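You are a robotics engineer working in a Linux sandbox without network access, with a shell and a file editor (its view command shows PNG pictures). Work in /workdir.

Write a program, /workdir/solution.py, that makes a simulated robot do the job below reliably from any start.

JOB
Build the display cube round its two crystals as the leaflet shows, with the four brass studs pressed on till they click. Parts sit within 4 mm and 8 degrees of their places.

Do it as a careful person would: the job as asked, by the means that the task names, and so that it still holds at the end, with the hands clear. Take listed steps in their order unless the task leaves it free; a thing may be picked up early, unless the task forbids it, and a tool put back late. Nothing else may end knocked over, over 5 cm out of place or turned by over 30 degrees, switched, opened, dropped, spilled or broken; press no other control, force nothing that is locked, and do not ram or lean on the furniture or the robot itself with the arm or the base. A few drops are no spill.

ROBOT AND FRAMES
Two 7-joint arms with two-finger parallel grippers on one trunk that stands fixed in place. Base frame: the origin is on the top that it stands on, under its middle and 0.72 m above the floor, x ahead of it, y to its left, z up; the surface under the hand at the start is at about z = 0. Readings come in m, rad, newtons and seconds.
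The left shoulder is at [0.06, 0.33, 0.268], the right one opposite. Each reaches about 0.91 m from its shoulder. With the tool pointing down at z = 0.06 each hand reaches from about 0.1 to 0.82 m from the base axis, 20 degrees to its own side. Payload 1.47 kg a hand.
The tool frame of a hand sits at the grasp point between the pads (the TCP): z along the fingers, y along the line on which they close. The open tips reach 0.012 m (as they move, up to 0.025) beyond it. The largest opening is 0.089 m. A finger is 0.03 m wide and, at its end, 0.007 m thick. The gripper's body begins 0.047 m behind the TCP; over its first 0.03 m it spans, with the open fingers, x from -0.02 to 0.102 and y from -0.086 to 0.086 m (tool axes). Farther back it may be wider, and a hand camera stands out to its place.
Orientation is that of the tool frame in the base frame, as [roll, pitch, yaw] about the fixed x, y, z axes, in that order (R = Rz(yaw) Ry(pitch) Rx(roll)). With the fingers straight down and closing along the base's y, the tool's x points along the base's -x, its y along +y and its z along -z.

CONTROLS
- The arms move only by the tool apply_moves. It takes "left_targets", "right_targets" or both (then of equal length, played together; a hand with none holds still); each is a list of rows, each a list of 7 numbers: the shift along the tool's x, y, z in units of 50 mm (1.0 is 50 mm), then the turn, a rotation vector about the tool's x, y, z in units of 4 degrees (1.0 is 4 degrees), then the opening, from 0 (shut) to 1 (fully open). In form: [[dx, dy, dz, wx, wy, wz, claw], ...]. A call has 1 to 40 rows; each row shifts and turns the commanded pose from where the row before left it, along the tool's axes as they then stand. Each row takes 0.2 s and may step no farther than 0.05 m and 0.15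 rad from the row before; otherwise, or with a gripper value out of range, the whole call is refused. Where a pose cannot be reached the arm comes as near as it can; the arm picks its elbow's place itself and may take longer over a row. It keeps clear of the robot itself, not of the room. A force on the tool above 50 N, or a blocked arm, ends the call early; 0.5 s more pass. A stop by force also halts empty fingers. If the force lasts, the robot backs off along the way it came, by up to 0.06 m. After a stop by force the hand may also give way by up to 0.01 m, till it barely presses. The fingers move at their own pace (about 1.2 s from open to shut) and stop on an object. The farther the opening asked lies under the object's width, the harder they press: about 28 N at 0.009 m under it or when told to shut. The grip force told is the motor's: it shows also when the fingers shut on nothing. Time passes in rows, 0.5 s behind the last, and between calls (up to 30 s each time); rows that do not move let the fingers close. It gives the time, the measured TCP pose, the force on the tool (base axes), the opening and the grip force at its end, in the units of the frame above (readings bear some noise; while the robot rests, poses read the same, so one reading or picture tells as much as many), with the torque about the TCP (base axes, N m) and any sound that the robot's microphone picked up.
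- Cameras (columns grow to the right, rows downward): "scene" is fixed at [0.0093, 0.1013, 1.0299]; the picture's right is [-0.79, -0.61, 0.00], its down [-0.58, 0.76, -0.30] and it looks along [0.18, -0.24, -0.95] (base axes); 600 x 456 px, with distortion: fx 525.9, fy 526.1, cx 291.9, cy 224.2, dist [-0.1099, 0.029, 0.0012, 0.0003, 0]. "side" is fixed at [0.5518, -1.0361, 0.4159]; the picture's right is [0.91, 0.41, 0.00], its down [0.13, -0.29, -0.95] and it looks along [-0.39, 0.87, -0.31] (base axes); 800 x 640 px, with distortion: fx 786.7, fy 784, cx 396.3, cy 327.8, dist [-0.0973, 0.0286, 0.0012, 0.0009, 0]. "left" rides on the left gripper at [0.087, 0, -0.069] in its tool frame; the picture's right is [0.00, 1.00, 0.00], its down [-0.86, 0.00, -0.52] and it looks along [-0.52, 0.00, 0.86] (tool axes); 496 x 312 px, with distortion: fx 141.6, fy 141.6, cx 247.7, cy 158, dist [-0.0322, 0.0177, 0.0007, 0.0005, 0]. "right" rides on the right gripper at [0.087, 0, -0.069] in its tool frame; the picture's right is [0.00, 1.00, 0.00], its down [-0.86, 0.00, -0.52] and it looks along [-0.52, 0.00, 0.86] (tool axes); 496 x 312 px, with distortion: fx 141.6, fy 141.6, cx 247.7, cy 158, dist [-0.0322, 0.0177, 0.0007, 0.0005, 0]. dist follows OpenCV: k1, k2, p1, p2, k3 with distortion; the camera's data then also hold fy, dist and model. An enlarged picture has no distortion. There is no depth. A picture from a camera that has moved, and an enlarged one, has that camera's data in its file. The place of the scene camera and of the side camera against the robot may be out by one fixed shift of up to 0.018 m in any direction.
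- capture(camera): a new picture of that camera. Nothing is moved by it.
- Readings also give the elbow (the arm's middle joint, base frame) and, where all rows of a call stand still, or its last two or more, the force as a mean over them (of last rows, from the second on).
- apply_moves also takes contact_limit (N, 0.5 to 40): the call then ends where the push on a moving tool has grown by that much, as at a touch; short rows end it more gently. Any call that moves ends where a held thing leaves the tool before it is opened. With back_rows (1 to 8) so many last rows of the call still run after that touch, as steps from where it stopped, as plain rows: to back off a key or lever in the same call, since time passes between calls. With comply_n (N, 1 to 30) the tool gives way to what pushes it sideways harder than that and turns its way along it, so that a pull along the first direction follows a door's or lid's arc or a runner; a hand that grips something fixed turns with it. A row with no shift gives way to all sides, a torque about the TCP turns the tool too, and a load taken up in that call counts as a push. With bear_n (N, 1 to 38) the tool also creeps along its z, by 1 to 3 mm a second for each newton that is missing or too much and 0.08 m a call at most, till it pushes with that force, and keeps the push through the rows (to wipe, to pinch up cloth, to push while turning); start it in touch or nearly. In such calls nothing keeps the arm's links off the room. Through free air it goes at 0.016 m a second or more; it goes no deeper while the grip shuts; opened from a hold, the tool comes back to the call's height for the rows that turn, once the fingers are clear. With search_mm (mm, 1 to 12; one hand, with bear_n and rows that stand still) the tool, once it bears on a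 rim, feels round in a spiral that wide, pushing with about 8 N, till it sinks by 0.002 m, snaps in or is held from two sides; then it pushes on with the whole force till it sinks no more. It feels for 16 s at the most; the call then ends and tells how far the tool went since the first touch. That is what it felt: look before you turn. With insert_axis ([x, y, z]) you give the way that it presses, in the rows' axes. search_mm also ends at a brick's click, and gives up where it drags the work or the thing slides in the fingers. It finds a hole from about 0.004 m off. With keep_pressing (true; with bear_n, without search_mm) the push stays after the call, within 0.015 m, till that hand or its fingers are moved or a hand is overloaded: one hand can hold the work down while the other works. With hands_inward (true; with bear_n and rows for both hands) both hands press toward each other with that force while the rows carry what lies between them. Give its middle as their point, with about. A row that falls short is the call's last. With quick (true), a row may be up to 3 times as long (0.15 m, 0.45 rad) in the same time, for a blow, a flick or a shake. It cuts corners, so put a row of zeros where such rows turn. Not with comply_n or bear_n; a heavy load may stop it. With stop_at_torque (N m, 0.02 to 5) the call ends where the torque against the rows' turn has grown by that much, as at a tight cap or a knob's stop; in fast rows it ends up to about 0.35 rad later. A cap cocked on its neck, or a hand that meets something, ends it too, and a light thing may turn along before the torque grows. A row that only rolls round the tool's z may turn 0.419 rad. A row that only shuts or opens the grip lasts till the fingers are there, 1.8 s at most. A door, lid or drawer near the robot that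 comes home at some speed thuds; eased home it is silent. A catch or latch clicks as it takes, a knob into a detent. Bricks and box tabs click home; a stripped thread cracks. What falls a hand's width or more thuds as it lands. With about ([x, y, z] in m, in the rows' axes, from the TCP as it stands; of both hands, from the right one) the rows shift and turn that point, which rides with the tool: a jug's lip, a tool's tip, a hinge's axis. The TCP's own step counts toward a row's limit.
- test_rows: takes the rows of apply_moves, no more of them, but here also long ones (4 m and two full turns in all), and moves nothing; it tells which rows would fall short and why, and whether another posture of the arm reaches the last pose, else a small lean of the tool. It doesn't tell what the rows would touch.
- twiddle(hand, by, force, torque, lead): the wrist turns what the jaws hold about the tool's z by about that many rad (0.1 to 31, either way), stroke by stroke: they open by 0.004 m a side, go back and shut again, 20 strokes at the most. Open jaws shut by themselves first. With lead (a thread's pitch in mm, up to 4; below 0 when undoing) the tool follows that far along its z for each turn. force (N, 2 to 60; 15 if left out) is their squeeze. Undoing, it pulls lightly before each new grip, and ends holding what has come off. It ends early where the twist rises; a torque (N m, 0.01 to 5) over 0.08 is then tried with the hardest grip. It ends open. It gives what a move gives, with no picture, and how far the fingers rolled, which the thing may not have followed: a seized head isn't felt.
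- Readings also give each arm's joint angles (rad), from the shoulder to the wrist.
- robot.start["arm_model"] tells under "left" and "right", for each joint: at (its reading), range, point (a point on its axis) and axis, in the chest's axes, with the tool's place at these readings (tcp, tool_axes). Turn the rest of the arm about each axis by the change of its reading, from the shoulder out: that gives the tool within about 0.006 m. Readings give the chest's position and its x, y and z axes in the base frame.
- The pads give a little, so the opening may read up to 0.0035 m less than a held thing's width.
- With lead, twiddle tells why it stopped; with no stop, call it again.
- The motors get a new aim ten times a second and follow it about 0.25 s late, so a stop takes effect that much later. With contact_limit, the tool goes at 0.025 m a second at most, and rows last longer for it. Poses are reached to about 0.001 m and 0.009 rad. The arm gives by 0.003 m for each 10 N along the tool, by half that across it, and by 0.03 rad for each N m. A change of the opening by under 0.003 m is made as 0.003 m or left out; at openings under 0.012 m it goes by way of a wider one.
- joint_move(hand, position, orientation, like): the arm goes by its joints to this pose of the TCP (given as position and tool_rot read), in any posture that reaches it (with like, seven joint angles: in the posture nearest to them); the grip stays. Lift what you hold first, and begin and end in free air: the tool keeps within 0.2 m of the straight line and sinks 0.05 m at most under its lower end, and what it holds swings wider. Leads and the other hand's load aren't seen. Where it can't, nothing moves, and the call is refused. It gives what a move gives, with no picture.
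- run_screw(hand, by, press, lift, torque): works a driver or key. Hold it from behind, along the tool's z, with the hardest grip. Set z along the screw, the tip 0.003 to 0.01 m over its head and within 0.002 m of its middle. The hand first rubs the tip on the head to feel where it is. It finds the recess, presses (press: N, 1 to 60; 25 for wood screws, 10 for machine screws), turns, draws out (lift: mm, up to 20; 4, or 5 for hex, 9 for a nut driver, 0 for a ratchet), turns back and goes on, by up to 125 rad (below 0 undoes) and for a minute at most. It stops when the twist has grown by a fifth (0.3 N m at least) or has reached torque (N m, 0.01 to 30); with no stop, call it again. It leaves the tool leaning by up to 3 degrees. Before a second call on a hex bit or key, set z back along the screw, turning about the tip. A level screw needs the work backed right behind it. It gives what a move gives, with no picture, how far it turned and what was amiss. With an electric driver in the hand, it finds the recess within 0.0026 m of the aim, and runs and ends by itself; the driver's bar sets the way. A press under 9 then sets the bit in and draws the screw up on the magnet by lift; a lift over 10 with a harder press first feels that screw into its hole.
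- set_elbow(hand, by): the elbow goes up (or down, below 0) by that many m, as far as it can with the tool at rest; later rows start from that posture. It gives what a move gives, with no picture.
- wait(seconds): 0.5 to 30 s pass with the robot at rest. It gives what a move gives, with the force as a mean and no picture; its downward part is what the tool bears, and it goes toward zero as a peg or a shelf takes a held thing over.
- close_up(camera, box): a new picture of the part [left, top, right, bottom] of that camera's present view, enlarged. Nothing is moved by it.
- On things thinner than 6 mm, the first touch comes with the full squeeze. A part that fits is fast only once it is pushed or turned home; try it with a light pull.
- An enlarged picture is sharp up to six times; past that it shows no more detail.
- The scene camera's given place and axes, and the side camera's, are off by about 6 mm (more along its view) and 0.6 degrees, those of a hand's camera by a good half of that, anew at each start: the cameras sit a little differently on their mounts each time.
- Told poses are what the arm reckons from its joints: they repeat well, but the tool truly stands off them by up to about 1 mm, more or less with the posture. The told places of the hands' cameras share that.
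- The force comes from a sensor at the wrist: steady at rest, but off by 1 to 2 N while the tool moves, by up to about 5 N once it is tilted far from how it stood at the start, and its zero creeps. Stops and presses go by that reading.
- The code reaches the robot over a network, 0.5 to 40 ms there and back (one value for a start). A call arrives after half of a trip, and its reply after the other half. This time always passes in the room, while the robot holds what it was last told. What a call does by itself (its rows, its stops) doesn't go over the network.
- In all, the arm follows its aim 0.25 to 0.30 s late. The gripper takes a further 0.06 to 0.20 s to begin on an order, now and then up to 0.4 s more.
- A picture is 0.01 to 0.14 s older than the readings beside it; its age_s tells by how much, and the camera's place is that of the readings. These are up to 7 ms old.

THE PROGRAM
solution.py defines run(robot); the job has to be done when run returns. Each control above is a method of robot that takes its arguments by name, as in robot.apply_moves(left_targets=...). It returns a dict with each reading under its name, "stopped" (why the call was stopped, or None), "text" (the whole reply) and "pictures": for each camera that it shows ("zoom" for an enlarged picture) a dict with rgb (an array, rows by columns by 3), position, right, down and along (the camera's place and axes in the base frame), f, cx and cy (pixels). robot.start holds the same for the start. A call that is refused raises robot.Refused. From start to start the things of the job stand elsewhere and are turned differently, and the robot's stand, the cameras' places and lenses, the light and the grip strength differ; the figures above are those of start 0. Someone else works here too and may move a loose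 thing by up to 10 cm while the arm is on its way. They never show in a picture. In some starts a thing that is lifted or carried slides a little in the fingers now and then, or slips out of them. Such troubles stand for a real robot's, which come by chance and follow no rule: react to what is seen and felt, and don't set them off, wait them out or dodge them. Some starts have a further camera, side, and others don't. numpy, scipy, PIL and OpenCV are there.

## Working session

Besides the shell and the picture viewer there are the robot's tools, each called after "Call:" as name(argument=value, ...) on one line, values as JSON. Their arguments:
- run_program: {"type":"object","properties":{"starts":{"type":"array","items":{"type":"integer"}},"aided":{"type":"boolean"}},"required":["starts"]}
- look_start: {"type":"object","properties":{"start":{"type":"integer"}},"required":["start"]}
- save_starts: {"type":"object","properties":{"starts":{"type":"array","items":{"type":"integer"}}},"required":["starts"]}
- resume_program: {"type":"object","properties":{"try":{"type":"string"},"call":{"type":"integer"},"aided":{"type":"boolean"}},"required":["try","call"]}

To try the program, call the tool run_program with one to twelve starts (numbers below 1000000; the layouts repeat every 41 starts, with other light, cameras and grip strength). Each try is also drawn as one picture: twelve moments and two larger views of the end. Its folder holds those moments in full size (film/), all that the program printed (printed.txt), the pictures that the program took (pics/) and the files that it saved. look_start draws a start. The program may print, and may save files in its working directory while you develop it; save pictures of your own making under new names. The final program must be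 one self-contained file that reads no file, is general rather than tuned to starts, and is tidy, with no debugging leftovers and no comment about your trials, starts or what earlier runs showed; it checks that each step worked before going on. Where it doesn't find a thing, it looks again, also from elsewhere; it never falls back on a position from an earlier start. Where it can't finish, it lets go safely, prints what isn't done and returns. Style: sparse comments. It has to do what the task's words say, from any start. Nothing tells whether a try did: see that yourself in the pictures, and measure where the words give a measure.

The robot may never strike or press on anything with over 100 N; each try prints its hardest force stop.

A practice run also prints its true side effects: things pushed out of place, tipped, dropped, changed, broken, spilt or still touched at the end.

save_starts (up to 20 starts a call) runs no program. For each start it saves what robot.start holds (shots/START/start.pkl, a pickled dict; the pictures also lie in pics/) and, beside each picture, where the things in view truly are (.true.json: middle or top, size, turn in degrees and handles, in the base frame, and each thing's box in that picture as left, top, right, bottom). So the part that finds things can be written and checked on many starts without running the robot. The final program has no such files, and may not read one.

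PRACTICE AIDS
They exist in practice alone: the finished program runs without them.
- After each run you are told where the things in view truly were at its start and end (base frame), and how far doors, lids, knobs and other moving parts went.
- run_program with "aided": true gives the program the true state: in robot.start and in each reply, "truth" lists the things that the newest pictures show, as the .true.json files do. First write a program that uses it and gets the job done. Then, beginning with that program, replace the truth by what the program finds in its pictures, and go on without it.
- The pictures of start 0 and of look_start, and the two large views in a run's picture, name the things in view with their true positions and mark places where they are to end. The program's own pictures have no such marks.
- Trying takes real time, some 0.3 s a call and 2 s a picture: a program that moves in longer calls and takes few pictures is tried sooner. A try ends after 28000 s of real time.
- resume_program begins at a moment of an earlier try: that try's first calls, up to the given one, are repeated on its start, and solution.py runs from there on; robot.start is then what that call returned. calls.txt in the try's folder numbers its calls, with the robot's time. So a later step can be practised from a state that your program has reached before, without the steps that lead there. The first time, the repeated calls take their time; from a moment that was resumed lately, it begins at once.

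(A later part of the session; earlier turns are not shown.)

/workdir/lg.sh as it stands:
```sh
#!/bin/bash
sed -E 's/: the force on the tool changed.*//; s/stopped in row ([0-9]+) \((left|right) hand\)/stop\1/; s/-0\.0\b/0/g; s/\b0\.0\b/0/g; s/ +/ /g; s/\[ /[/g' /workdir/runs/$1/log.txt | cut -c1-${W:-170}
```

Call:
run_program(starts=[76,41,62,53,56,59])

```text
start 76: the program ran to its end; ended at 811 s after 506 calls; force stops 0; side effects: none; picture: runs/028_start76/film.png
truly, at the start (base frame, m): cube plinth middle [0.262, -0.05, 0.02], turned -90.0 degrees; tall crystal middle [0.411, 0.016, 0.035], turned 20.0 degrees; squat crystal middle [0.13, -0.065, 0.022], turned -166.0 degrees; mirror pane middle [0.397, 0.212, 0.066], turned -88.0 degrees; side pane middle [0.246, 0.248, 0.065], turned -88.0 degrees; side pane middle [0.249, 0.168, 0.065], turned -88.0 degrees; chrome clip middle [0.212, -0.29, 0.015], turned 13.0 degrees; chrome clip middle [0.337, -0.18, 0.015], turned -68.0 degrees; chrome clip middle [0.15, -0.327, 0.015], turned 71.0 degrees; chrome clip middle [0.253, -0.193, 0.015], turned 173.0 degrees; top pane middle [0.339, -0.327, 0.014], turned 74.0 degrees; brass stud middle [0.147, -0.138, 0.008], turned 85.0 degrees; brass stud middle [0.138, 0.009, 0.008], turned 77.0 degrees; brass stud middle [-0.012, -0.143, 0.008], turned 4.0 degrees; brass stud middle [0.401, -0.076, 0.008], turned -138.0 degrees; display cube leaflet middle [0.546, -0.05, 0.133], turned -90.0 degrees
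truly, at the end (base frame, m): cube plinth middle [0.262, -0.05, 0.02], turned -90.0 degrees; tall crystal middle [0.255, -0.019, 0.053], turned 110.0 degrees; squat crystal middle [0.253, -0.08, 0.04], turned 105.0 degrees; mirror pane middle [0.318, -0.05, 0.074], turned -90.0 degrees; side pane middle [0.262, -0.128, 0.073], turned -90.0 degrees; side pane middle [0.262, 0.028, 0.073], turned -90.0 degrees; chrome clip middle [0.231, -0.128, 0.133], turned -91.0 degrees; chrome clip middle [0.293, 0.028, 0.133], turned -90.0 degrees; chrome clip middle [0.142, -0.325, 0.015], turned 76.0 degrees; chrome clip middle [0.23, 0.029, 0.133], turned -90.0 degrees; top pane middle [0.339, -0.327, 0.014], turned 74.0 degrees; brass stud middle [0.147, -0.138, 0.008], turned 85.0 degrees; brass stud middle [0.138, 0.009, 0.008], turned 77.0 degrees; brass stud middle [-0.012, -0.143, 0.008], turned 4.0 degrees; brass stud middle [0.401, -0.076, 0.008], turned -138.0 degrees
stopped: no hand can take the clip
not done: clip, top pane, stud, stud, stud, stud

start 41: the program ran to its end; ended at 1024 s after 713 calls; force stops 0; side effects: none; picture: runs/028_start41/film.png
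truly, at the start (base frame, m): cube plinth middle [0.277, -0.088, 0.02], turned -176.0 degrees; tall crystal middle [0.207, -0.242, 0.035], turned -75.0 degrees; squat crystal middle [0.434, 0.014, 0.022], turned 76.0 degrees; mirror pane middle [0.33, 0.161, 0.066], turned -83.0 degrees; side pane middle [0.176, 0.183, 0.065], turned -83.0 degrees; side pane middle [0.186, 0.104, 0.065], turned -83.0 degrees; chrome clip middle [0.073, -0.163, 0.015], turned 109.0 degrees; chrome clip middle [0.148, -0.245, 0.015], turned -45.0 degrees; chrome clip middle [0.249, -0.514, 0.015], turned 155.0 degrees; chrome clip middle [0.207, -0.306, 0.015], turned -58.0 degrees; top pane middle [0.384, -0.351, 0.014], turned 89.0 degrees; brass stud middle [0.279, -0.435, 0.008], turned 59.0 degrees; brass stud middle [0.355, -0.198, 0.008], turned -135.0 degrees; brass stud middle [0.155, -0.317, 0.008], turned -16.0 degrees; brass stud middle [0.164, -0.358, 0.008], turned -150.0 degrees; display cube leaflet middle [0.587, -0.096, 0.133], turned -89.0 degrees
truly, at the end (base frame, m): cube plinth middle [0.277, -0.088, 0.02], turned -176.0 degrees; tall crystal middle [0.307, -0.077, 0.053], turned -40.0 degrees; squat crystal middle [0.245, -0.082, 0.04], turned 50.0 degrees; mirror pane middle [0.281, -0.144, 0.074], turned -176.0 degrees; side pane middle [0.199, -0.093, 0.073], turned 4.0 degrees; side pane middle [0.354, -0.083, 0.073], turned -176.0 degrees; chrome clip middle [0.196, -0.061, 0.133], turned -175.0 degrees; chrome clip middle [0.201, -0.125, 0.133], turned -175.0 degrees; chrome clip middle [0.352, -0.051, 0.133], turned -176.0 degrees; chrome clip middle [0.357, -0.115, 0.133], turned -176.0 degrees; top pane middle [0.277, -0.089, 0.148], turned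 -177.0 degrees; brass stud middle [0.357, -0.115, 0.147], turned 125.0 degrees; brass stud middle [0.352, -0.051, 0.147], turned -131.0 degrees; brass stud middle [0.196, -0.061, 0.147], turned -20.0 degrees; brass stud middle [0.201, -0.125, 0.147], turned 6.0 degrees
the cube is built

start 62: the program ran to its end; ended at 531 s after 365 calls; force stops 0; side effects: none; picture: runs/028_start62/film.png
truly, at the start (base frame, m): cube plinth middle [0.223, -0.131, 0.02], turned -19.0 degrees; tall crystal middle [0.449, -0.195, 0.035], turned 57.0 degrees; squat crystal middle [0.393, -0.105, 0.022], turned 22.0 degrees; mirror pane middle [0.403, 0.163, 0.066], turned -80.0 degrees; side pane middle [0.248, 0.175, 0.065], turned -80.0 degrees; side pane middle [0.262, 0.096, 0.065], turned -80.0 degrees; chrome clip middle [0.292, -0.283, 0.015], turned -32.0 degrees; chrome clip middle [0.394, -0.157, 0.015], turned 39.0 degrees; chrome clip middle [0.119, -0.505, 0.015], turned 159.0 degrees; chrome clip middle [0.272, -0.405, 0.015], turned 130.0 degrees; top pane middle [0.377, -0.34, 0.014], turned -90.0 degrees; brass stud middle [0.455, -0.063, 0.008], turned 169.0 degrees; brass stud middle [0.156, -0.259, 0.008], turned 58.0 degrees; brass stud middle [0.531, -0.386, 0.008], turned 47.0 degrees; brass stud middle [0.12, -0.394, 0.008], turned 103.0 degrees; display cube leaflet middle [0.596, -0.1, 0.133], turned -90.0 degrees
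truly, at the end (base frame, m): cube plinth middle [0.223, -0.131, 0.02], turned -19.0 degrees; tall crystal middle [0.191, -0.128, 0.053], turned 38.0 degrees; squat crystal middle [0.251, -0.148, 0.04], turned -64.0 degrees; mirror pane middle [0.242, -0.079, 0.074], turned 161.0 degrees; side pane middle [0.298, -0.156, 0.073], turned -18.0 degrees; side pane middle [0.15, -0.106, 0.073], turned -19.0 degrees; chrome clip middle [0.272, -0.253, 0.007], turned -178.0 degrees; chrome clip middle [0.394, -0.157, 0.015], turned 39.0 degrees; chrome clip middle [0.119, -0.505, 0.015], turned 159.0 degrees; chrome clip middle [0.272, -0.405, 0.015], turned 130.0 degrees; top pane middle [0.377, -0.34, 0.014], turned -90.0 degrees; brass stud middle [0.455, -0.063, 0.008], turned 169.0 degrees; brass stud middle [0.156, -0.259, 0.008], turned 58.0 degrees; brass stud middle [0.531, -0.386, 0.008], turned 47.0 degrees; brass stud middle [0.12, -0.394, 0.008], turned 103.0 degrees
stopped: no hand can take the fallen clip
not done: clip, clip, clip, clip, top pane, stud, stud, stud, stud

start 53: the program ran to its end; ended at 635 s after 570 calls; force stops 0; side effects: none; picture: runs/028_start53/film.png
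truly, at the start (base frame, m): cube plinth middle [0.285, 0.01, 0.02], turned 91.0 degrees; tall crystal middle [0.212, -0.357, 0.035], turned 63.0 degrees; squat crystal middle [0.16, -0.051, 0.022], turned 53.0 degrees; mirror pane middle [0.356, 0.331, 0.066], turned -90.0 degrees; side pane middle [0.205, 0.37, 0.065], turned -90.0 degrees; side pane middle [0.206, 0.29, 0.065], turned -90.0 degrees; chrome clip middle [0.386, 0.016, 0.015], turned 158.0 degrees; chrome clip middle [0.102, -0.244, 0.015], turned 82.0 degrees; chrome clip middle [0.066, -0.107, 0.015], turned 173.0 degrees; chrome clip middle [0.118, 0.096, 0.015], turned -51.0 degrees; top pane middle [0.288, -0.212, 0.014], turned -169.0 degrees; brass stud middle [0.13, 0.042, 0.008], turned 93.0 degrees; brass stud middle [0.194, 0.179, 0.008], turned -90.0 degrees; brass stud middle [0.173, 0.105, 0.008], turned -127.0 degrees; brass stud middle [0.403, -0.025, 0.008], turned -1.0 degrees; display cube leaflet middle [0.529, -0.011, 0.133], turned -88.0 degrees
truly, at the end (base frame, m): cube plinth middle [0.286, 0.01, 0.02], turned 91.0 degrees; tall crystal middle [0.294, -0.021, 0.053], turned 95.0 degrees; squat crystal middle [0.293, 0.041, 0.04], turned 114.0 degrees; mirror pane middle [0.23, 0.009, 0.074], turned -89.0 degrees; side pane middle [0.278, 0.369, 0.025], turned 178.0 degrees; side pane middle [0.288, -0.068, 0.073], turned -89.0 degrees; chrome clip middle [0.383, -0.369, 0.015], turned 90.0 degrees; chrome clip middle [0.102, -0.244, 0.015], turned 82.0 degrees; chrome clip middle [0.066, -0.107, 0.015], turned 173.0 degrees; chrome clip middle [0.118, 0.096, 0.015], turned -51.0 degrees; top pane middle [0.288, -0.212, 0.014], turned -169.0 degrees; brass stud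 middle [0.13, 0.042, 0.008], turned 93.0 degrees; brass stud middle [0.194, 0.179, 0.008], turned -90.0 degrees; brass stud middle [0.173, 0.105, 0.008], turned -127.0 degrees; brass stud middle [0.386, -0.449, 0.008], turned -78.0 degrees; short branch middle [0.182, -0.718, 0.037], turned 90.0 degrees
stopped: can't find the side pane
not done: side pane, clip, clip, clip, clip, top pane, stud, stud, stud, stud

start 56: the program ran to its end; ended at 977 s after 703 calls; force stops 0; side effects: none; picture: runs/028_start56/film.png
truly, at the start (base frame, m): cube plinth middle [0.308, 0.39, 0.02], turned -99.0 degrees; tall crystal middle [0.429, 0.311, 0.035], turned 86.0 degrees; squat crystal middle [0.436, 0.506, 0.022], turned -89.0 degrees; mirror pane middle [0.302, 0.63, 0.066], turned -95.0 degrees; side pane middle [0.155, 0.682, 0.065], turned -95.0 degrees; side pane middle [0.149, 0.602, 0.065], turned -95.0 degrees; chrome clip middle [0.198, 0.398, 0.015], turned 140.0 degrees; chrome clip middle [0.1, 0.226, 0.015], turned 135.0 degrees; chrome clip middle [0.124, 0.479, 0.015], turned -60.0 degrees; chrome clip middle [0.246, 0.049, 0.015], turned -83.0 degrees; top pane middle [0.396, 0.16, 0.014], turned -92.0 degrees; brass stud middle [0.144, 0.273, 0.008], turned 87.0 degrees; brass stud middle [0.234, 0.255, 0.008], turned -76.0 degrees; brass stud middle [0.286, 0.158, 0.008], turned -15.0 degrees; brass stud middle [0.269, 0.118, 0.008], turned 19.0 degrees; pane holder middle [0.202, 0.638, 0.014], turned -95.0 degrees
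truly, at the end (base frame, m): cube plinth middle [0.308, 0.39, 0.02], turned -99.0 degrees; tall crystal middle [0.306, 0.422, 0.053], turned -43.0 degrees; squat crystal middle [0.295, 0.361, 0.04], turned 142.0 degrees; mirror pane middle [0.363, 0.381, 0.074], turned -99.0 degrees; side pane middle [0.295, 0.313, 0.073], turned 81.0 degrees; side pane middle [0.32, 0.467, 0.073], turned -99.0 degrees; chrome clip middle [0.351, 0.462, 0.133], turned 81.0 degrees; chrome clip middle [0.326, 0.308, 0.133], turned -99.0 degrees; chrome clip middle [0.263, 0.318, 0.133], turned -99.0 degrees; chrome clip middle [0.288, 0.472, 0.133], turned -99.0 degrees; top pane middle [0.306, 0.39, 0.148], turned 81.0 degrees; brass stud middle [0.263, 0.318, 0.147], turned 107.0 degrees; brass stud middle [0.326, 0.308, 0.147], turned -52.0 degrees; brass stud middle [0.288, 0.472, 0.147], turned 65.0 degrees; brass stud middle [0.351, 0.462, 0.147], turned 101.0 degrees; medium trunk piece middle [0.222, -0.805, 0.039], turned -90.0 degrees
the cube is built

start 59: the program ran to its end; ended at 1056 s after 739 calls; force stops 0; side effects: none; picture: runs/028_start59/film.png
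truly, at the start (base frame, m): cube plinth middle [0.342, 0.415, 0.02], turned -91.0 degrees; tall crystal middle [0.211, 0.442, 0.035], turned -106.0 degrees; squat crystal middle [0.449, 0.419, 0.022], turned 101.0 degrees; mirror pane middle [0.314, 0.649, 0.066], turned -104.0 degrees; side pane middle [0.179, 0.726, 0.065], turned -104.0 degrees; side pane middle [0.159, 0.648, 0.065], turned -104.0 degrees; chrome clip middle [0.29, 0.28, 0.015], turned -179.0 degrees; chrome clip middle [0.036, 0.188, 0.015], turned -51.0 degrees; chrome clip middle [0.152, 0.009, 0.015], turned -45.0 degrees; chrome clip middle [0.39, 0.199, 0.015], turned -175.0 degrees; top pane middle [0.39, 0.035, 0.014], turned -78.0 degrees; brass stud middle [0.1, 0.445, 0.008], turned 63.0 degrees; brass stud middle [0.187, 0.311, 0.008], turned 79.0 degrees; brass stud middle [0.419, 0.264, 0.008], turned 94.0 degrees; brass stud middle [0.274, 0.201, 0.008], turned -41.0 degrees; pane holder middle [0.217, 0.674, 0.014], turned -104.0 degrees
truly, at the end (base frame, m): cube plinth middle [0.342, 0.415, 0.02], turned -91.0 degrees; tall crystal middle [0.333, 0.446, 0.053], turned -107.0 degrees; squat crystal middle [0.332, 0.383, 0.04], turned -21.0 degrees; mirror pane middle [0.398, 0.413, 0.074], turned -91.0 degrees; side pane middle [0.34, 0.337, 0.073], turned 89.0 degrees; side pane middle [0.343, 0.493, 0.073], turned -91.0 degrees; chrome clip middle [0.371, 0.336, 0.133], turned -92.0 degrees; chrome clip middle [0.308, 0.337, 0.133], turned 88.0 degrees; chrome clip middle [0.375, 0.492, 0.133], turned 89.0 degrees; chrome clip middle [0.311, 0.493, 0.133], turned -92.0 degrees; top pane middle [0.34, 0.415, 0.148], turned -91.0 degrees; brass stud middle [0.308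, 0.337, 0.147], turned -119.0 degrees; brass stud middle [0.371, 0.336, 0.147], turned -164.0 degrees; brass stud middle [0.311, 0.493, 0.147], turned 152.0 degrees; brass stud middle [0.375, 0.492, 0.147], turned 18.0 degrees; medium trunk piece middle [0.222, -0.805, 0.039], turned -90.0 degrees
the cube is built
```

```bash
cd /workdir; for s in 76 62 53; do echo "== $s"; W=150 ./lg.sh 028_start$s | grep -v "bear\|^cal\|measure plinth" | tail -n 32; done
```

```text
== 76
 load 0 0.73 0.0129 
 measure side pane [-77.9 -0.3 18.0 | 0 0.6 0.1] 0.8 
 at [0.8 -0.5 0 | 0.1 -0.2 -0.1] [-0.1 -0.5 0. ] 0.0129
 at [0.8 -0.5 0 | 0.1 -0.2 -0.1] [-0.1 -0.5 0. ] 0.0129
 at [-1.0 0 0 | -0.2 0 -0.1] [0.2 -0.7 6. ] 0.0129
 at [-1.0 0 0 | -0.2 0 -0.1] [0.2 -0.7 6. ] 0.0129
 at [-1.0 0 0 | -0.2 0 -0.1] [0.2 -0.7 6. ] 0.0129
 at [-1.0 0 0 | -0.2 0 -0.1] [0.2 -0.7 6. ] 0.0129
 measure clip [-77.3 32.2 118.0 | -0.1 0.2 179.3] 0.64 
pick clip 0 right -0.65 0.02 0.016 relay [] 731.3
 sight clip [209.8 -289.4 0 | 0 0 12.4] off [-1.1 0.3 0 | 0 0 0.7] 0.63 0.83 
 gap 0.0201 [0. -0.4 -1.4] [0.2 0 0 | 0 -0.2 0.2] None
 grip [3.6 1.6 0 | 0 0 0] 0.65 
 lifted 0.0201 [0.5 -0.3 -2. ] None
 load 0 0.61 0.0201 
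 set down [1.0 -0.4 -0.4 | -0.1 -0.2 0.1] [0.1 -0.4 -1.1] stop13
pick clip 0 right -0.2 0.0132 0.016 [] 763.1
 sight clip [384.6 -505.6 0 | 0 0 28.7] off [-2.7 -1.9 0 | 0 0 -1.4] 0.66 0.65 
 gap 0.0129 [-0.1 -0.3 -0.2] [0.1 -0.2 0 | 0.2 -0.1 -0.1] None
 grip [-0.6 -0.5 0 | 0 0 0] 0.76 
 lifted 0.0129 [0.1 -0.5 -0.8] None
 load 0.3 0.77 0.0129 
 load 0.3 0.77 0.0129 
 measure side pane [76.2 0.1 18.0 | 0 0.2 -0.2] 0.94 
 at [-0.2 -0.2 7.3 | -0.1 0.1 -0.1] [-0.2 -0.8 -0.4] 0.0129
 load 0.3 0.76 0.0129 
 at [-0.2 -0.2 7.3 | -0.1 0.1 -0.1] [-0.2 -0.8 -0.4] 0.0129
 at [0.4 -1.9 -0.3 | 0.1 -0.2 0] [0.3 -0.4 5.5] 0.0129
 at [0.4 -1.9 -0.3 | 0.1 -0.2 0] [0.3 -0.4 5.5] 0.0129
 at [0.4 -1.9 -0.3 | 0.1 -0.2 0] [0.3 -0.4 5.5] 0.0129
 at [0.4 -1.9 -0.3 | 0.1 -0.2 0] [0.3 -0.4 5.5] 0.0129
 measure clip [76.8 -32.5 118.0 | 0 -0.4 -0.6] 0.88 
== 62
 lifted 0.0048 [0.3 0. -0.9] None
 load 0.3 0.76 0.0048 
 foot [0.1 1.4 0 | 0 0 0] 0.98 
 at [0.2 -0.1 -0.3 | 0 -0.1 -0.3] [0.2 -0.5 2.8] 0.0048
 measure side pane [-78.1 0 18.0 | 0 -0.1 0] 0.92 
 inspect [0.1 0 0 | 0 0 0] 0.93 [0 0.2 0.5 | 0.1 0.1 0] 0.94
pick side pane 0 right 0 0.005 0.016 [] 362.8
 sight side pane [246.3 175.4 10.0 | 0 0.3 -79.6] off [0 0 0 | 0 0.3 -0.2] 0.81 0.95 
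 gap 0.0048 [0. -0.5 0.3] [0.2 0 0.4 | -0.3 0.1 0] None
 grip [-0.4 0 0 | 0 0 0] 0.8 
 lifted 0.0048 [0.1 0.2 -0.3] None
 load 4.5 0.89 0.0048 
 at [-1.4 -1.5 144.1 | 0 0.1 0.2] [-0.2 0.1 -0.3] 0.0048
 at [-0.5 -12.0 25.8 | -0.1 0 0.2] [0.1 -0.3 0.7] 0.0048
 at [0.4 12.1 26.4 | 0 0 -0.2] [0.1 -0.1 0.5] 0.0048
 felt [0.0258 0.0264] -0.5 
 foot [0.6 1.2 0 | 0 0 0] 0.98 
 at [0.2 -0.3 0 | 0.3 0 0.1] [-0.5 -1.1 3. ] 0.0048
 measure side pane [78.2 -0.4 18.0 | 0.1 -0.1 0.3] 0.94 
 inspect [0 -0.5 0 | 0 -0.1 0] 0.61 [0 0.1 0.6 | 0.5 0.1 0] 0.66
pick clip 0 left -0.2 0.0132 0.016 [] 450.9
 sight clip [291.8 -282.4 0 | 0 0 148.5] off [0.3 1.0 0 | 0 0 -1.3] 0.7 0.84 
 gap 0.0128 [0.4 0.1 0.1] [-0.1 -0.3 -0.5 | 0.1 -0.2 -0.1] None
 grip [0.5 0.4 0 | 0 0 0] 0.53 
 lifted 0 [0.5 0.1 -0.2] stop5: the held thing left the tool; the commanded pose is now the measured one
 DROPPED clip [291.9 -281.6 89.9 | -179.9 11.6 58.6] stop5: the held thing left the tool; the commanded pose is now the measured one
LOST the clip is not where it was
 TRUTH clip []
 examine clip [(0, 0.05), (90, 0.03), (90, 0.06)] [275.8 -264.9 0 | 0 0 -107.2] 
outlook right [277.1 -623.9 380.4 | -165.3 0.3 0.3] 2 1 498.2
 guess 0.42 90 [277.3 -256.2 0 | 0 0 -22.1] 
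 examine clip [(0, 0.26), (90, 0.44), (90, 0.31)] [277.5 -254.8 0 | 0 0 -22.2] 
== 53
SWING OFF stopped (left hand): the held thing left the tool; the commanded pose is now the measured one [1.6141 0.6557 -2.1475 1.8949 0.3475 2.1781 0.
 DROPPED side pane [314.6 334.3 354.6 | -165.5 26.7 52.6] stopped (left hand): the held thing left the tool; the commanded pose is now the measured on
LOST the side pane is not where it was
 TRUTH side pane []
outlook right [327.5 -14.6 375.7 | -165.4 0.3 91.9] 5 13 441.6
outlook right [326.9 117.0 376.2 | -165.4 0.3 1.9] 3 0 446.6
outlook right [331.7 -143.5 376.2 | -165.4 0.6 91.7] 8 0 451.4
outlook right [211.4 -21.8 375.8 | -165.1 0.5 -88.2] 7 0 461.5
outlook right [340.2 -407.2 376.2 | -165.0 0.8 -177.9] 4 0 466.8
outlook left [205.0 109.0 374.9 | -165.5 0 92.0] 8 0 473.1
outlook right [212.3 -148.3 376.2 | -165.1 0.4 91.8] 6 0 483.9
outlook right [110.6 -540.9 375.6 | -165.2 0.3 2.0] 6 0 491.6
outlook left [83.9 104.5 374.3 | -165.8 -0.3 91.9] 6 0 493.7
outlook left [249.4 -59.7 375.3 | -165.6 -0.2 91.9] 5 16 497.3
outlook left [248.5 73.5 374.7 | -165.5 -0.3 -88.0] 5 0 505.3
outlook left [241.3 203.7 374.9 | -165.7 -0.1 2.1] 5 0 509.0
outlook left [254.0 -189.3 374.7 | -165.6 0 92.2] 8 0 518.3
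outlook right [265.7 -446.8 375.9 | -165.3 0.6 1.9] 6 0 522.2
outlook left [126.9 68.2 374.7 | -165.3 0 1.9] 8 0 529.4
outlook right [257.0 -317.2 376.2 | -165.2 0.4 92.1] 7 0 533.2
outlook left [137.1 -191.7 375.4 | -165.5 0.1 -87.9] 7 0 541.8
outlook left [130.3 -63.7 374.5 | -165.8 -0.2 92.2] 6 0 549.9
outlook left [291.3 -103.7 376.0 | -165.4 -0.2 92.3] 8 300 553.9
outlook left [287.4 27.2 374.7 | -165.4 0 92.0] 8 192 557.3
outlook right [187.9 -493.7 375.6 | -165.4 0.2 2.1] 7 131 563.7
outlook left [281.7 285.9 375.4 | -165.4 0.1 -177.8] 5 83 568.3
outlook right [295.1 -234.2 375.8 | -165.1 0.6 -177.8] 5 55 577.7
outlook right [166.0 24.8 375.7 | -165.5 0.2 92.0] 7 45 586.4
SWING OFF None [-0.6447 -1.1614 0.622 1.9867 -0.8802 2.3253 1.287 ] [-0.307 -0.93 0.644 1.932 -0.958 2.606 1.536]
outlook left [45.2 151.2 375.0 | -165.2 -0.1 -88.3] 8 40 605.4
outlook right [170.8 -104.9 376.0 | -165.5 0.2 91.9] 6 37 609.0
outlook left [283.2 156.2 375.5 | -165.5 0.1 92.1] 6 34 623.3
```

```bash
cd /workdir && for s in 41 56 59; do echo "== $s"; W=170 ./lg.sh 028_start$s | grep -E "LOST|TROUBLE|MISSED|DROPPED|REFUSED|SWING|felt|examine|guess|thud|stood" ; done
```

```text
== 41
 felt [0.0224 0.0215] 0.5 
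 MISSED
== 56
REFUSED it found no way there; nothing moved [-2.164 1.25 2.278 2.424 -0.648 2.04 -0.846] [-2.6518 1.0442 2.322 2.2449 -0.3668 2.3014 -2.5904]
REFUSED it found no way there; nothing moved [-2.361 1.196 2.292 2.328 -0.517 2.201 -1.667] [-2.6518 1.0442 2.322 2.2449 -0.3668 2.3014 -2.5904]
REFUSED it found no way there; nothing moved [-2.443 1.182 2.295 2.278 -0.447 2.285 -2.054] [-2.6518 1.0442 2.322 2.2449 -0.3668 2.3014 -2.5904]
REFUSED it found no way there; nothing moved [-2.443 1.182 2.295 2.278 -0.447 2.285 -2.054] [-2.6518 1.0442 2.322 2.2449 -0.3668 2.3014 -2.5904]
REFUSED it found no way there; nothing moved [-2.478 1.18 2.297 2.253 -0.41 2.328 -2.234] [-2.6518 1.0442 2.322 2.2449 -0.3668 2.3014 -2.5904]
REFUSED it found no way there; nothing moved [-2.62 1.218 1.768 2.67 -0.883 1.897 -2.555] [-2.643 1.0469 2.3208 2.245 -0.3678 2.3054 -2.5905]
REFUSED it found no way there; nothing moved [-2.601 1.189 2.037 2.452 -0.635 2.136 -2.525] [-2.643 1.0469 2.3208 2.245 -0.3678 2.3054 -2.5905]
== 59
SWING OFF stopped (left hand): the held thing left the tool; the commanded pose is now the measured one [0.6985 -0.2542 0.006 2.6312 0.0033 0.7655 2.2478] [0.84 -0.241 -0
 DROPPED clip [291.5 75.8 117.2 | -179.5 0.6 78.7] stopped (left hand): the held thing left the tool; the commanded pose is now the measured one
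LOST the clip is not where it was
 examine clip [(0, 0.02), (90, 0.02), (90, 0.01)] [311.1 92.9 0 | 0 0 121.8] 
 guess 0.36 90 [223.8 46.5 0 | 0 0 -26.6] 
 examine clip [(0, 0.29), (90, 0.46), (90, 0.12)] [223.2 44.2 0 | 0 0 -26.2] 
 stood [1.9 -0.1 -1.5 | 0 0 0.2] [-0.8 0.2 0.3] stop14
LOST the clip is not where it was
 examine clip [(0, 0.61), (90, 0.16), (90, 0.13)] [343.9 821.3 0 | 0 0 -0.5] 
SWING OFF None [0.7092 -1.1922 0.1278 2.2263 0.1658 1.2666 0.0641] [2.005 -0.653 -0.101 1.751 2.384 -1.534 -2.176]
SWING OFF None [2.0437 -0.8628 0.5672 1.9817 2.2725 -0.8162 -1.1556] [1.78 -0.972 0.539 1.92 2.667 -0.691 -1.491]
SWING OFF None [0.8588 -1.0464 0.8603 1.8221 0.2826 1.5526 2.181 ] [1.119 -0.81 0.878 1.838 0.01 1.503 2.423]
SWING OFF None [1.5914 -1.1387 -0.5403 1.5613 0.1802 1.9115 1.972 ] [1.232 -0.916 -0.665 1.534 0.454 2.026 1.672]
```

```bash
cd /workdir && W=150 ./lg.sh 028_start76 | grep -v "bear\|^cal\|measure plinth\| at \[\|load" | head -60; W=150 ./lg.sh 028_start53 | grep -v "bear\|^cal\|measure plinth\| at \[" | grep -B8 "SWING OFF stopped"; ls runs/028_start53/film
```

```text
outlook left [309.5 -135.1 380.2 | -165.4 0.1 89.8] 8 323 4.2
surveyed le pl to ra mi si si sq st cl st cl st st cl cl
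mount [-4.5027 -1.8354 1.8878 5.9802 3.52 1.3742 -3.6579 -2.855 -1.5364 2.886 -1.3394 -0.754 ] 0.24920927538178558 0.7022940708331431
bias [0. 0. -1.5364] [262.1 -49.6 0 | 0 0 -90.1]
mount [-2.9201 1.4771 6.1053 3.6984 -4.6738 6.292 -1.7872 4.6485 -0.8084 0.192 0.0333 -5.7713] 0.37682108895438715 0.9533727775094546
bias [-0.3161 -0.5821 -0.8084] [262.1 -49.6 0 | 0 0 -90.7]
leaflet [550.0 -45.0 0 | 0 0 -90.0] [546.2 -43.1 0 | 0 0 -90.2] 0.9583333333333334
outlook right [305.6 -5.0 375.7 | -165.1 0.3 89.7] 8 198 71.4
reviewed le pl to ra mi si si sq cl st st cl st st cl cl ta
pick clip 0 right 0.8 0.005 0.084 relay [] 71.4
 sight clip [150.5 -327.2 0 | 0 0 68.7] off [-0.7 -2.5 0 | 0 0 -2.1] 0.78 0.76 
 gap 0 [16.3 -8.7 -0.7] [-4.4 -1.5 -6.5 | 0.5 -0.7 -0.3] None
LOST the clip is not where it was
 TRUTH clip []
 examine clip [(0, 0.81), (90, 0.22), (90, 0.24)] [149.4 -325.5 0 | 0 0 -109.3] 
pick clip 0 right 0.95 0.005 0.084 relay [] 115.5
 sight clip [150.5 -327.0 0 | 0 0 -109.4] off [1.0 1.6 0 | 0 0 -0.1] 0.86 0.75 
 gap 0 [9.9 6.6 -1.2] [-2.4 1.9 -4.2 | 0 -0.2 -0.2] None
LOST the clip is not where it was
 TRUTH clip []
 examine clip [(0, 0.8), (90, 0.22), (90, 0.2)] [147.5 -323.7 0 | 0 0 -109.3] 
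pick clip 0 right 0.95 0.005 0.084 relay [] 155.4
 sight clip [147.8 -324.5 0 | 0 0 -109.2] off [0.7 0.5 0 | 0 0 0.1] 0.7 0.78 
 gap 0 [10.5 7.8 -0.9] [-3.2 0.8 -6.5 | -0.4 -0.9 0.3] None
LOST the clip is not where it was
 TRUTH clip []
 examine clip [(0, 0.81), (90, 0.25), (90, 0.22)] [147.6 -323.5 0 | 0 0 -109.3] 
pick clip 0 right 1.1 0.005 0.084 relay [] 198.4
 sight clip [147.9 -325.4 0 | 0 0 -107.2] off [1.8 0.9 0 | 0 0 2.1] 0.88 0.78 
 gap 0 [9.3 -3.5 0. ] [-1.7 -0.7 -3.7 | 0.5 -0.2 -0.2] None
LOST the clip is not where it was
 TRUTH clip []
 examine clip [(0, 0.8), (90, 0.23), (90, 0.22)] [145.3 -324.6 0 | 0 0 -108.1] 
pick clip 0 left 0.95 0.005 0.084 relay [] 236.7
 sight clip [144.5 -325.3 0 | 0 0 -107.3] off [0.8 -0.5 0 | 0 0 0.8] 0.72 0.71 
 gap 0 [12. 7.4 2.9] [-7.0 2.5 -7.4 | -0.2 -0.7 -0.2] None
LOST the clip is not where it was
 TRUTH clip []
 examine clip [(0, 0.75), (90, 0.19), (90, 0.19)] [143.9 -325.4 0 | 0 0 -107.1] 
pick clip 0 left -0.65 0.005 0.084 relay [] 278.3
 sight clip [143.2 -325.2 0 | 0 0 -107.6] off [0.1 -0.7 0 | 0 0 -0.5] 0.48 0.57 
 gap 0 [16.3 0.5 2.5] [11.7 0.5 -11.6 | -0.8 1.1 -0.4] None
LOST the clip is not where it was
 TRUTH clip []
 examine clip [(0, 0.75), (90, 0.22), (90, 0.18)] [143.7 -325.5 0 | 0 0 -107.3] 
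pick clip 0 left 1.1 0.005 0.084 relay [] 316.9
 sight clip [143.4 -325.4 0 | 0 0 -106.6] off [0 -0.3 0 | 0 0 0.6] 0.63 0.73 
 gap 0 [9.2 5.1 1.4] [-4.2 0.6 -7.1 | 0.1 -0.5 -0.1] None
LOST the clip is not where it was
 TRUTH clip []
 examine clip [(0, 0.78), (90, 0.16), (90, 0.21)] [141.5 -324.8 0 | 0 0 75.0] 
pick tall crystal 0 left 0 0.0285 0.016 [] 350.1
 sight tall crystal [412.3 15.8 0 | 0 0 0] off [0.8 3.0 0 | 0 0 0] 0.43 0.56 
 gap 0.0281 [0.5 -0.6 0.4] [-0.1 0.2 -0.5 | -0.1 0 -0.1] None
 grip [-0.4 -0.3 0 | 0 0 0] 0.44 
 lifted 0.0281 [0.4 -0.4 -1.4] None
 measure tall crystal [-32.3 -7.4 17.9 | 0 -0.3 90.1] 0.77 
pick squat crystal 0 left 0 0.0375 0.016 [] 391.0
 sight squat crystal [128.9 -64.6 0 | 0 0 0] off [-1.3 0.3 0 | 0 0 0] 0.7 0.83 
 gap 0.0363 [0.5 -0.1 0.1] [0.2 0 -0.2 | 0.2 0 0.2] None
 measure side pane [-79.2 0.1 18.0 | 0.2 -0.6 -179.7] 0.83 
 inspect [0 0.4 0 | 0 0.1 0.1] 0.89 [0 0.4 0.4 | 0.1 0 0] 0.9
pick side pane 0 left 0.5 0.005 0.016 [] 398.3
 sight side pane [205.4 369.9 10.0 | 0 0.1 -89.7] off [0.9 0 0 | 0 0.1 0.2] 0.84 0.92 
 gap 0.0048 [-0.3 0.7 0.7] [-0.3 -0.1 0 | 0.2 -0.1 -0.2] None
 grip [-0.2 0 0 | 0 0 0] 0.53 
 lifted 0.0048 [-0.3 0.4 -0.4] None
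 heard: thud
SWING OFF stopped (left hand): the held thing left the tool; the commanded pose is now the measured one [1.6141 0.6557 -2.1475 1.8949 0.3475 2.1781 0.
00_0s.png
01_27s.png
02_51s.png
03_97s.png
04_126s.png
05_160s.png
06_202s.png
07_252s.png
08_315s.png
09_431s.png
10_537s.png
11_635s.png
```

View /workdir/runs/028_start53/film.png

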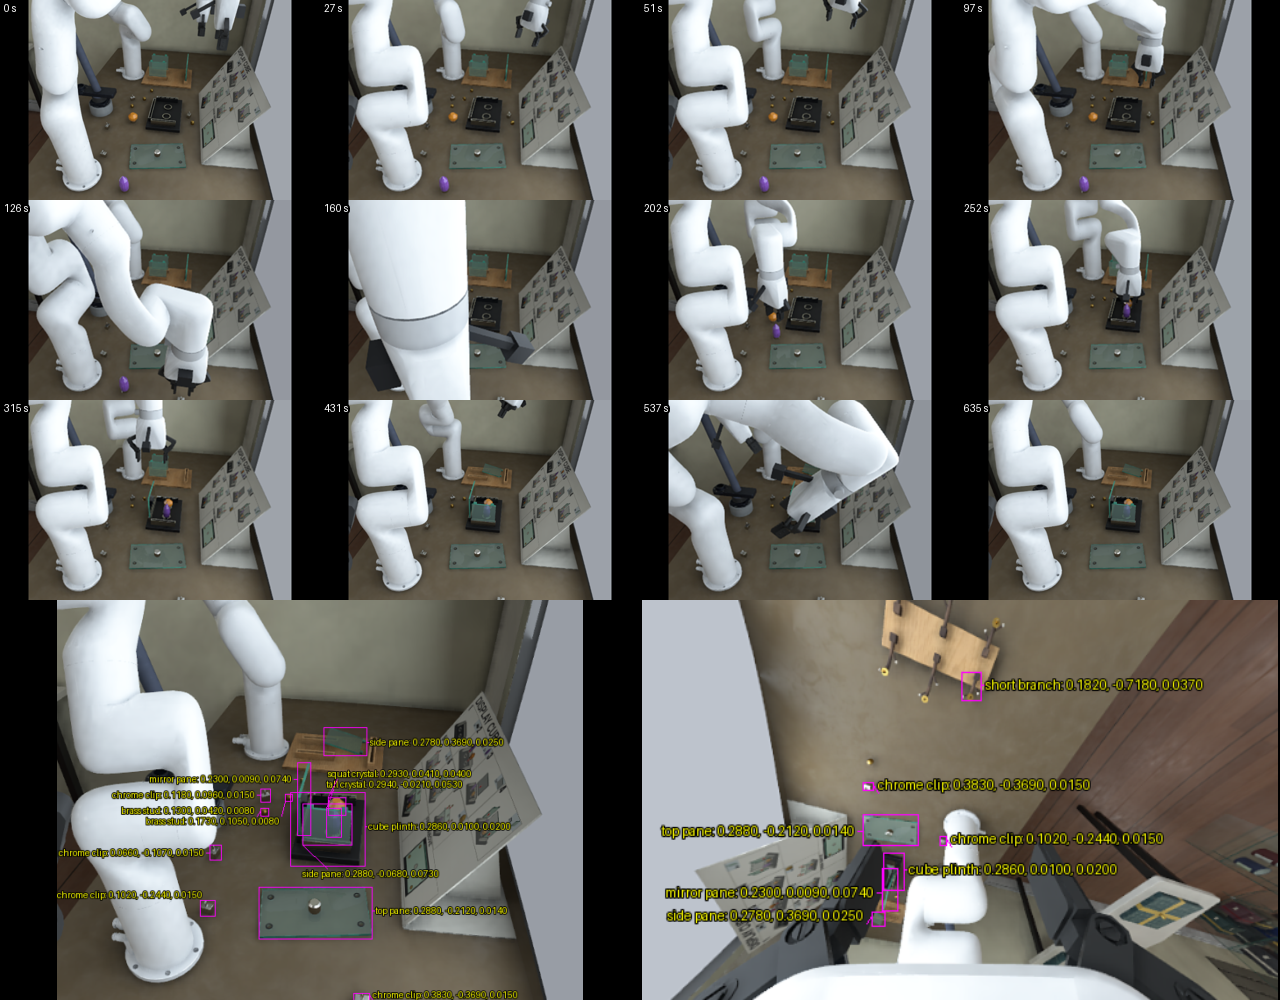

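```bash
cd /workdir && sed -n 75,192p src/a_kin.py
```

```text
def put(T, points):
    return np.asarray(points, float) @ T[:3, :3].T + T[:3, 3]


def moved(T, d):
    return frame(T[:3, 3] + d, T[:3, :3])


def round_about(points, margin):
    return np.vstack([points + d for d in margin * np.vstack([np.eye(3)[:2], -np.eye(3)[:2]])])


def nudge(x):
    return frame(x[:3], rot(x[3:6]))


def yaw_of(T):
    return np.arctan2(T[1, 0], T[0, 0])


def lean_of(T):
    return np.arccos(np.clip(T[2, 2], -1, 1))


def down(yaw, tilt=0.0):
    """Fingers down, camera looking toward yaw; a tilt above 0 raises the camera and turns it downward."""
    return rz(yaw) @ np.diag([-1.0, 1.0, -1.0]) @ rot([0, tilt, 0])


# ---------------------------------------------------------------- arm model

# The right arm with all joints at zero, from its shoulder; the left arm is its mirror image.
JOINT_AT = vec([0, 0, 0], [0, 0, 0], [0, 0, .293], [.0525, 0, .293], [-.025, 0, .6355], [-.025, 0, .6355],
               [-.101, 0, .7325])
TOOL_ZERO = frame((-.101, 0, .8823), np.diag([-1.0, -1.0, 1.0]))
LINK_BALLS = vec(  # link, x, y, z, radius
    [1, 0, 0, -.08, .049], [1, 0, -.005, 0, .055],
    [2, 0, .07, 0, .053], [2, 0, .07, .057, .051], [2, 0, .07, .115, .053], [2, 0, .01, .11, .05],
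    [2, 0, 0, .17, .047],
    [3, .008, .005, .235, .047], [3, .05, .022, .293, .053],
    [4, .05, -.06, .293, .053], [4, .012, -.06, .337, .049], [4, -.022, -.06, .378, .052],
    [4, -.025, 0, .38, .048], [4, -.025, 0, .43, .045],
    [5, -.025, 0, .477, .046], [5, -.025, -.04, .525, .042], [5, -.025, -.055, .578, .04],
    [5, -.025, -.052, .635, .046],
    [6, -.025, .012, .635, .05], [6, -.065, .01, .635, .048], [6, -.101, 0, .632, .05],
    [6, -.101, 0, .69, .046], [6, -.158, 0, .62, .024])
LINK = LINK_BALLS[:, 0].astype(int)


class Kinematics:
    def __init__(self, hand, start):
        model = start["arm_model"][hand]
        self.shoulder = np.round(vec(*model["point"][0]) + start["chest position"], 3)
        self.mirror = vec(1, -1 if hand == "left" else 1, 1)
        self.low, self.high = np.array(model["range"]).T

    def chain(self, q):
        """Turn and shift of every link for many postures, in the unmirrored shoulder frame."""
        n = len(q)
        R, t = np.tile(np.eye(3), (n, 1, 1)), np.zeros((n, 3))
        Rs, ts = [R], [t]
        cos, sin = np.cos(q), np.sin(q)
        for j in range(7):
            a, b = (2, 0) if j % 2 else (0, 1)
            new = R.copy()
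            c, s = cos[:, j, None], sin[:, j, None]
            new[:, :, a] = c * R[:, :, a] + s * R[:, :, b]
            new[:, :, b] = c * R[:, :, b] - s * R[:, :, a]
            t = t + (R - new) @ JOINT_AT[j]
            R = new
            Rs.append(R)
            ts.append(t)
        return np.stack(Rs, 1), np.stack(ts, 1)

    def tools(self, R, t):
        m = self.mirror
        T = np.tile(np.eye(4), (len(R), 1, 1))
        T[:, :3, :3] = (R[:, 7] @ TOOL_ZERO[:3, :3]) * np.outer(m, m)
        T[:, :3, 3] = (R[:, 7] @ TOOL_ZERO[:3, 3] + t[:, 7]) * m + self.shoulder
        return T

    def fk(self, q):
        T = self.tools(*self.chain(np.atleast_2d(q)))
        return T if np.ndim(q) > 1 else T[0]

    def balls(self, q):
        R, t = self.chain(np.atleast_2d(q))
        c = np.einsum("nkij,kj->nki", R[:, LINK], LINK_BALLS[:, 1:4]) + t[:, LINK]
        return c * self.mirror + self.shoulder, self.tools(R, t)

    def ik(self, goals, seeds, steps=40, slack=0.06):
        """Damped least squares from each seed to its goal; gives the postures and which arrived."""
        m = self.mirror
        q = np.array(seeds, float).reshape(-1, 7)
        goals = np.broadcast_to(goals, (len(q), 4, 4))
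        gR = goals[:, :3, :3] * np.outer(m, m) @ TOOL_ZERO[:3, :3]
        gp = (goals[:, :3, 3] - self.shoulder) * m
        done = np.zeros(len(q), bool)
        for _ in range(steps):
            k = np.flatnonzero(~done)
            R, t = self.chain(q[k])
            p = R[:, 7] @ TOOL_ZERO[:3, 3] + t[:, 7]
            e = np.hstack([gp[k] - p, .3 * rotvec(gR[k] @ R[:, 7].transpose(0, 2, 1))])
            size = norm(e)
            done[k] = size < 5e-5
            if done.all():
                break
            axes = np.stack([R[:, j, :, 1 if j % 2 else 2] for j in range(7)], 1)
            at = np.einsum("nkij,kj->nki", R[:, :7], JOINT_AT) + t[:, :7]
            J = np.concatenate([np.cross(axes, p[:, None] - at), .3 * axes], 2)
            pull = np.einsum("nji,ni->nj", J, e)
            J[((q[k] <= self.low + slack) & (pull < 0)) | ((q[k] >= self.high - slack) & (pull > 0))] = 0
            H = J.transpose(0, 2, 1) @ J + (1e-5 + .1 * size ** 2)[:, None, None] * np.eye(6)
            dq = (J @ np.linalg.solve(H, e[..., None]))[..., 0]
            dq *= np.minimum(1, .6 / (np.abs(dq).max(1) + 1e-9))[:, None]
            q[k] = np.clip(q[k] + dq, self.low + slack, self.high - slack)
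        return q, done
```

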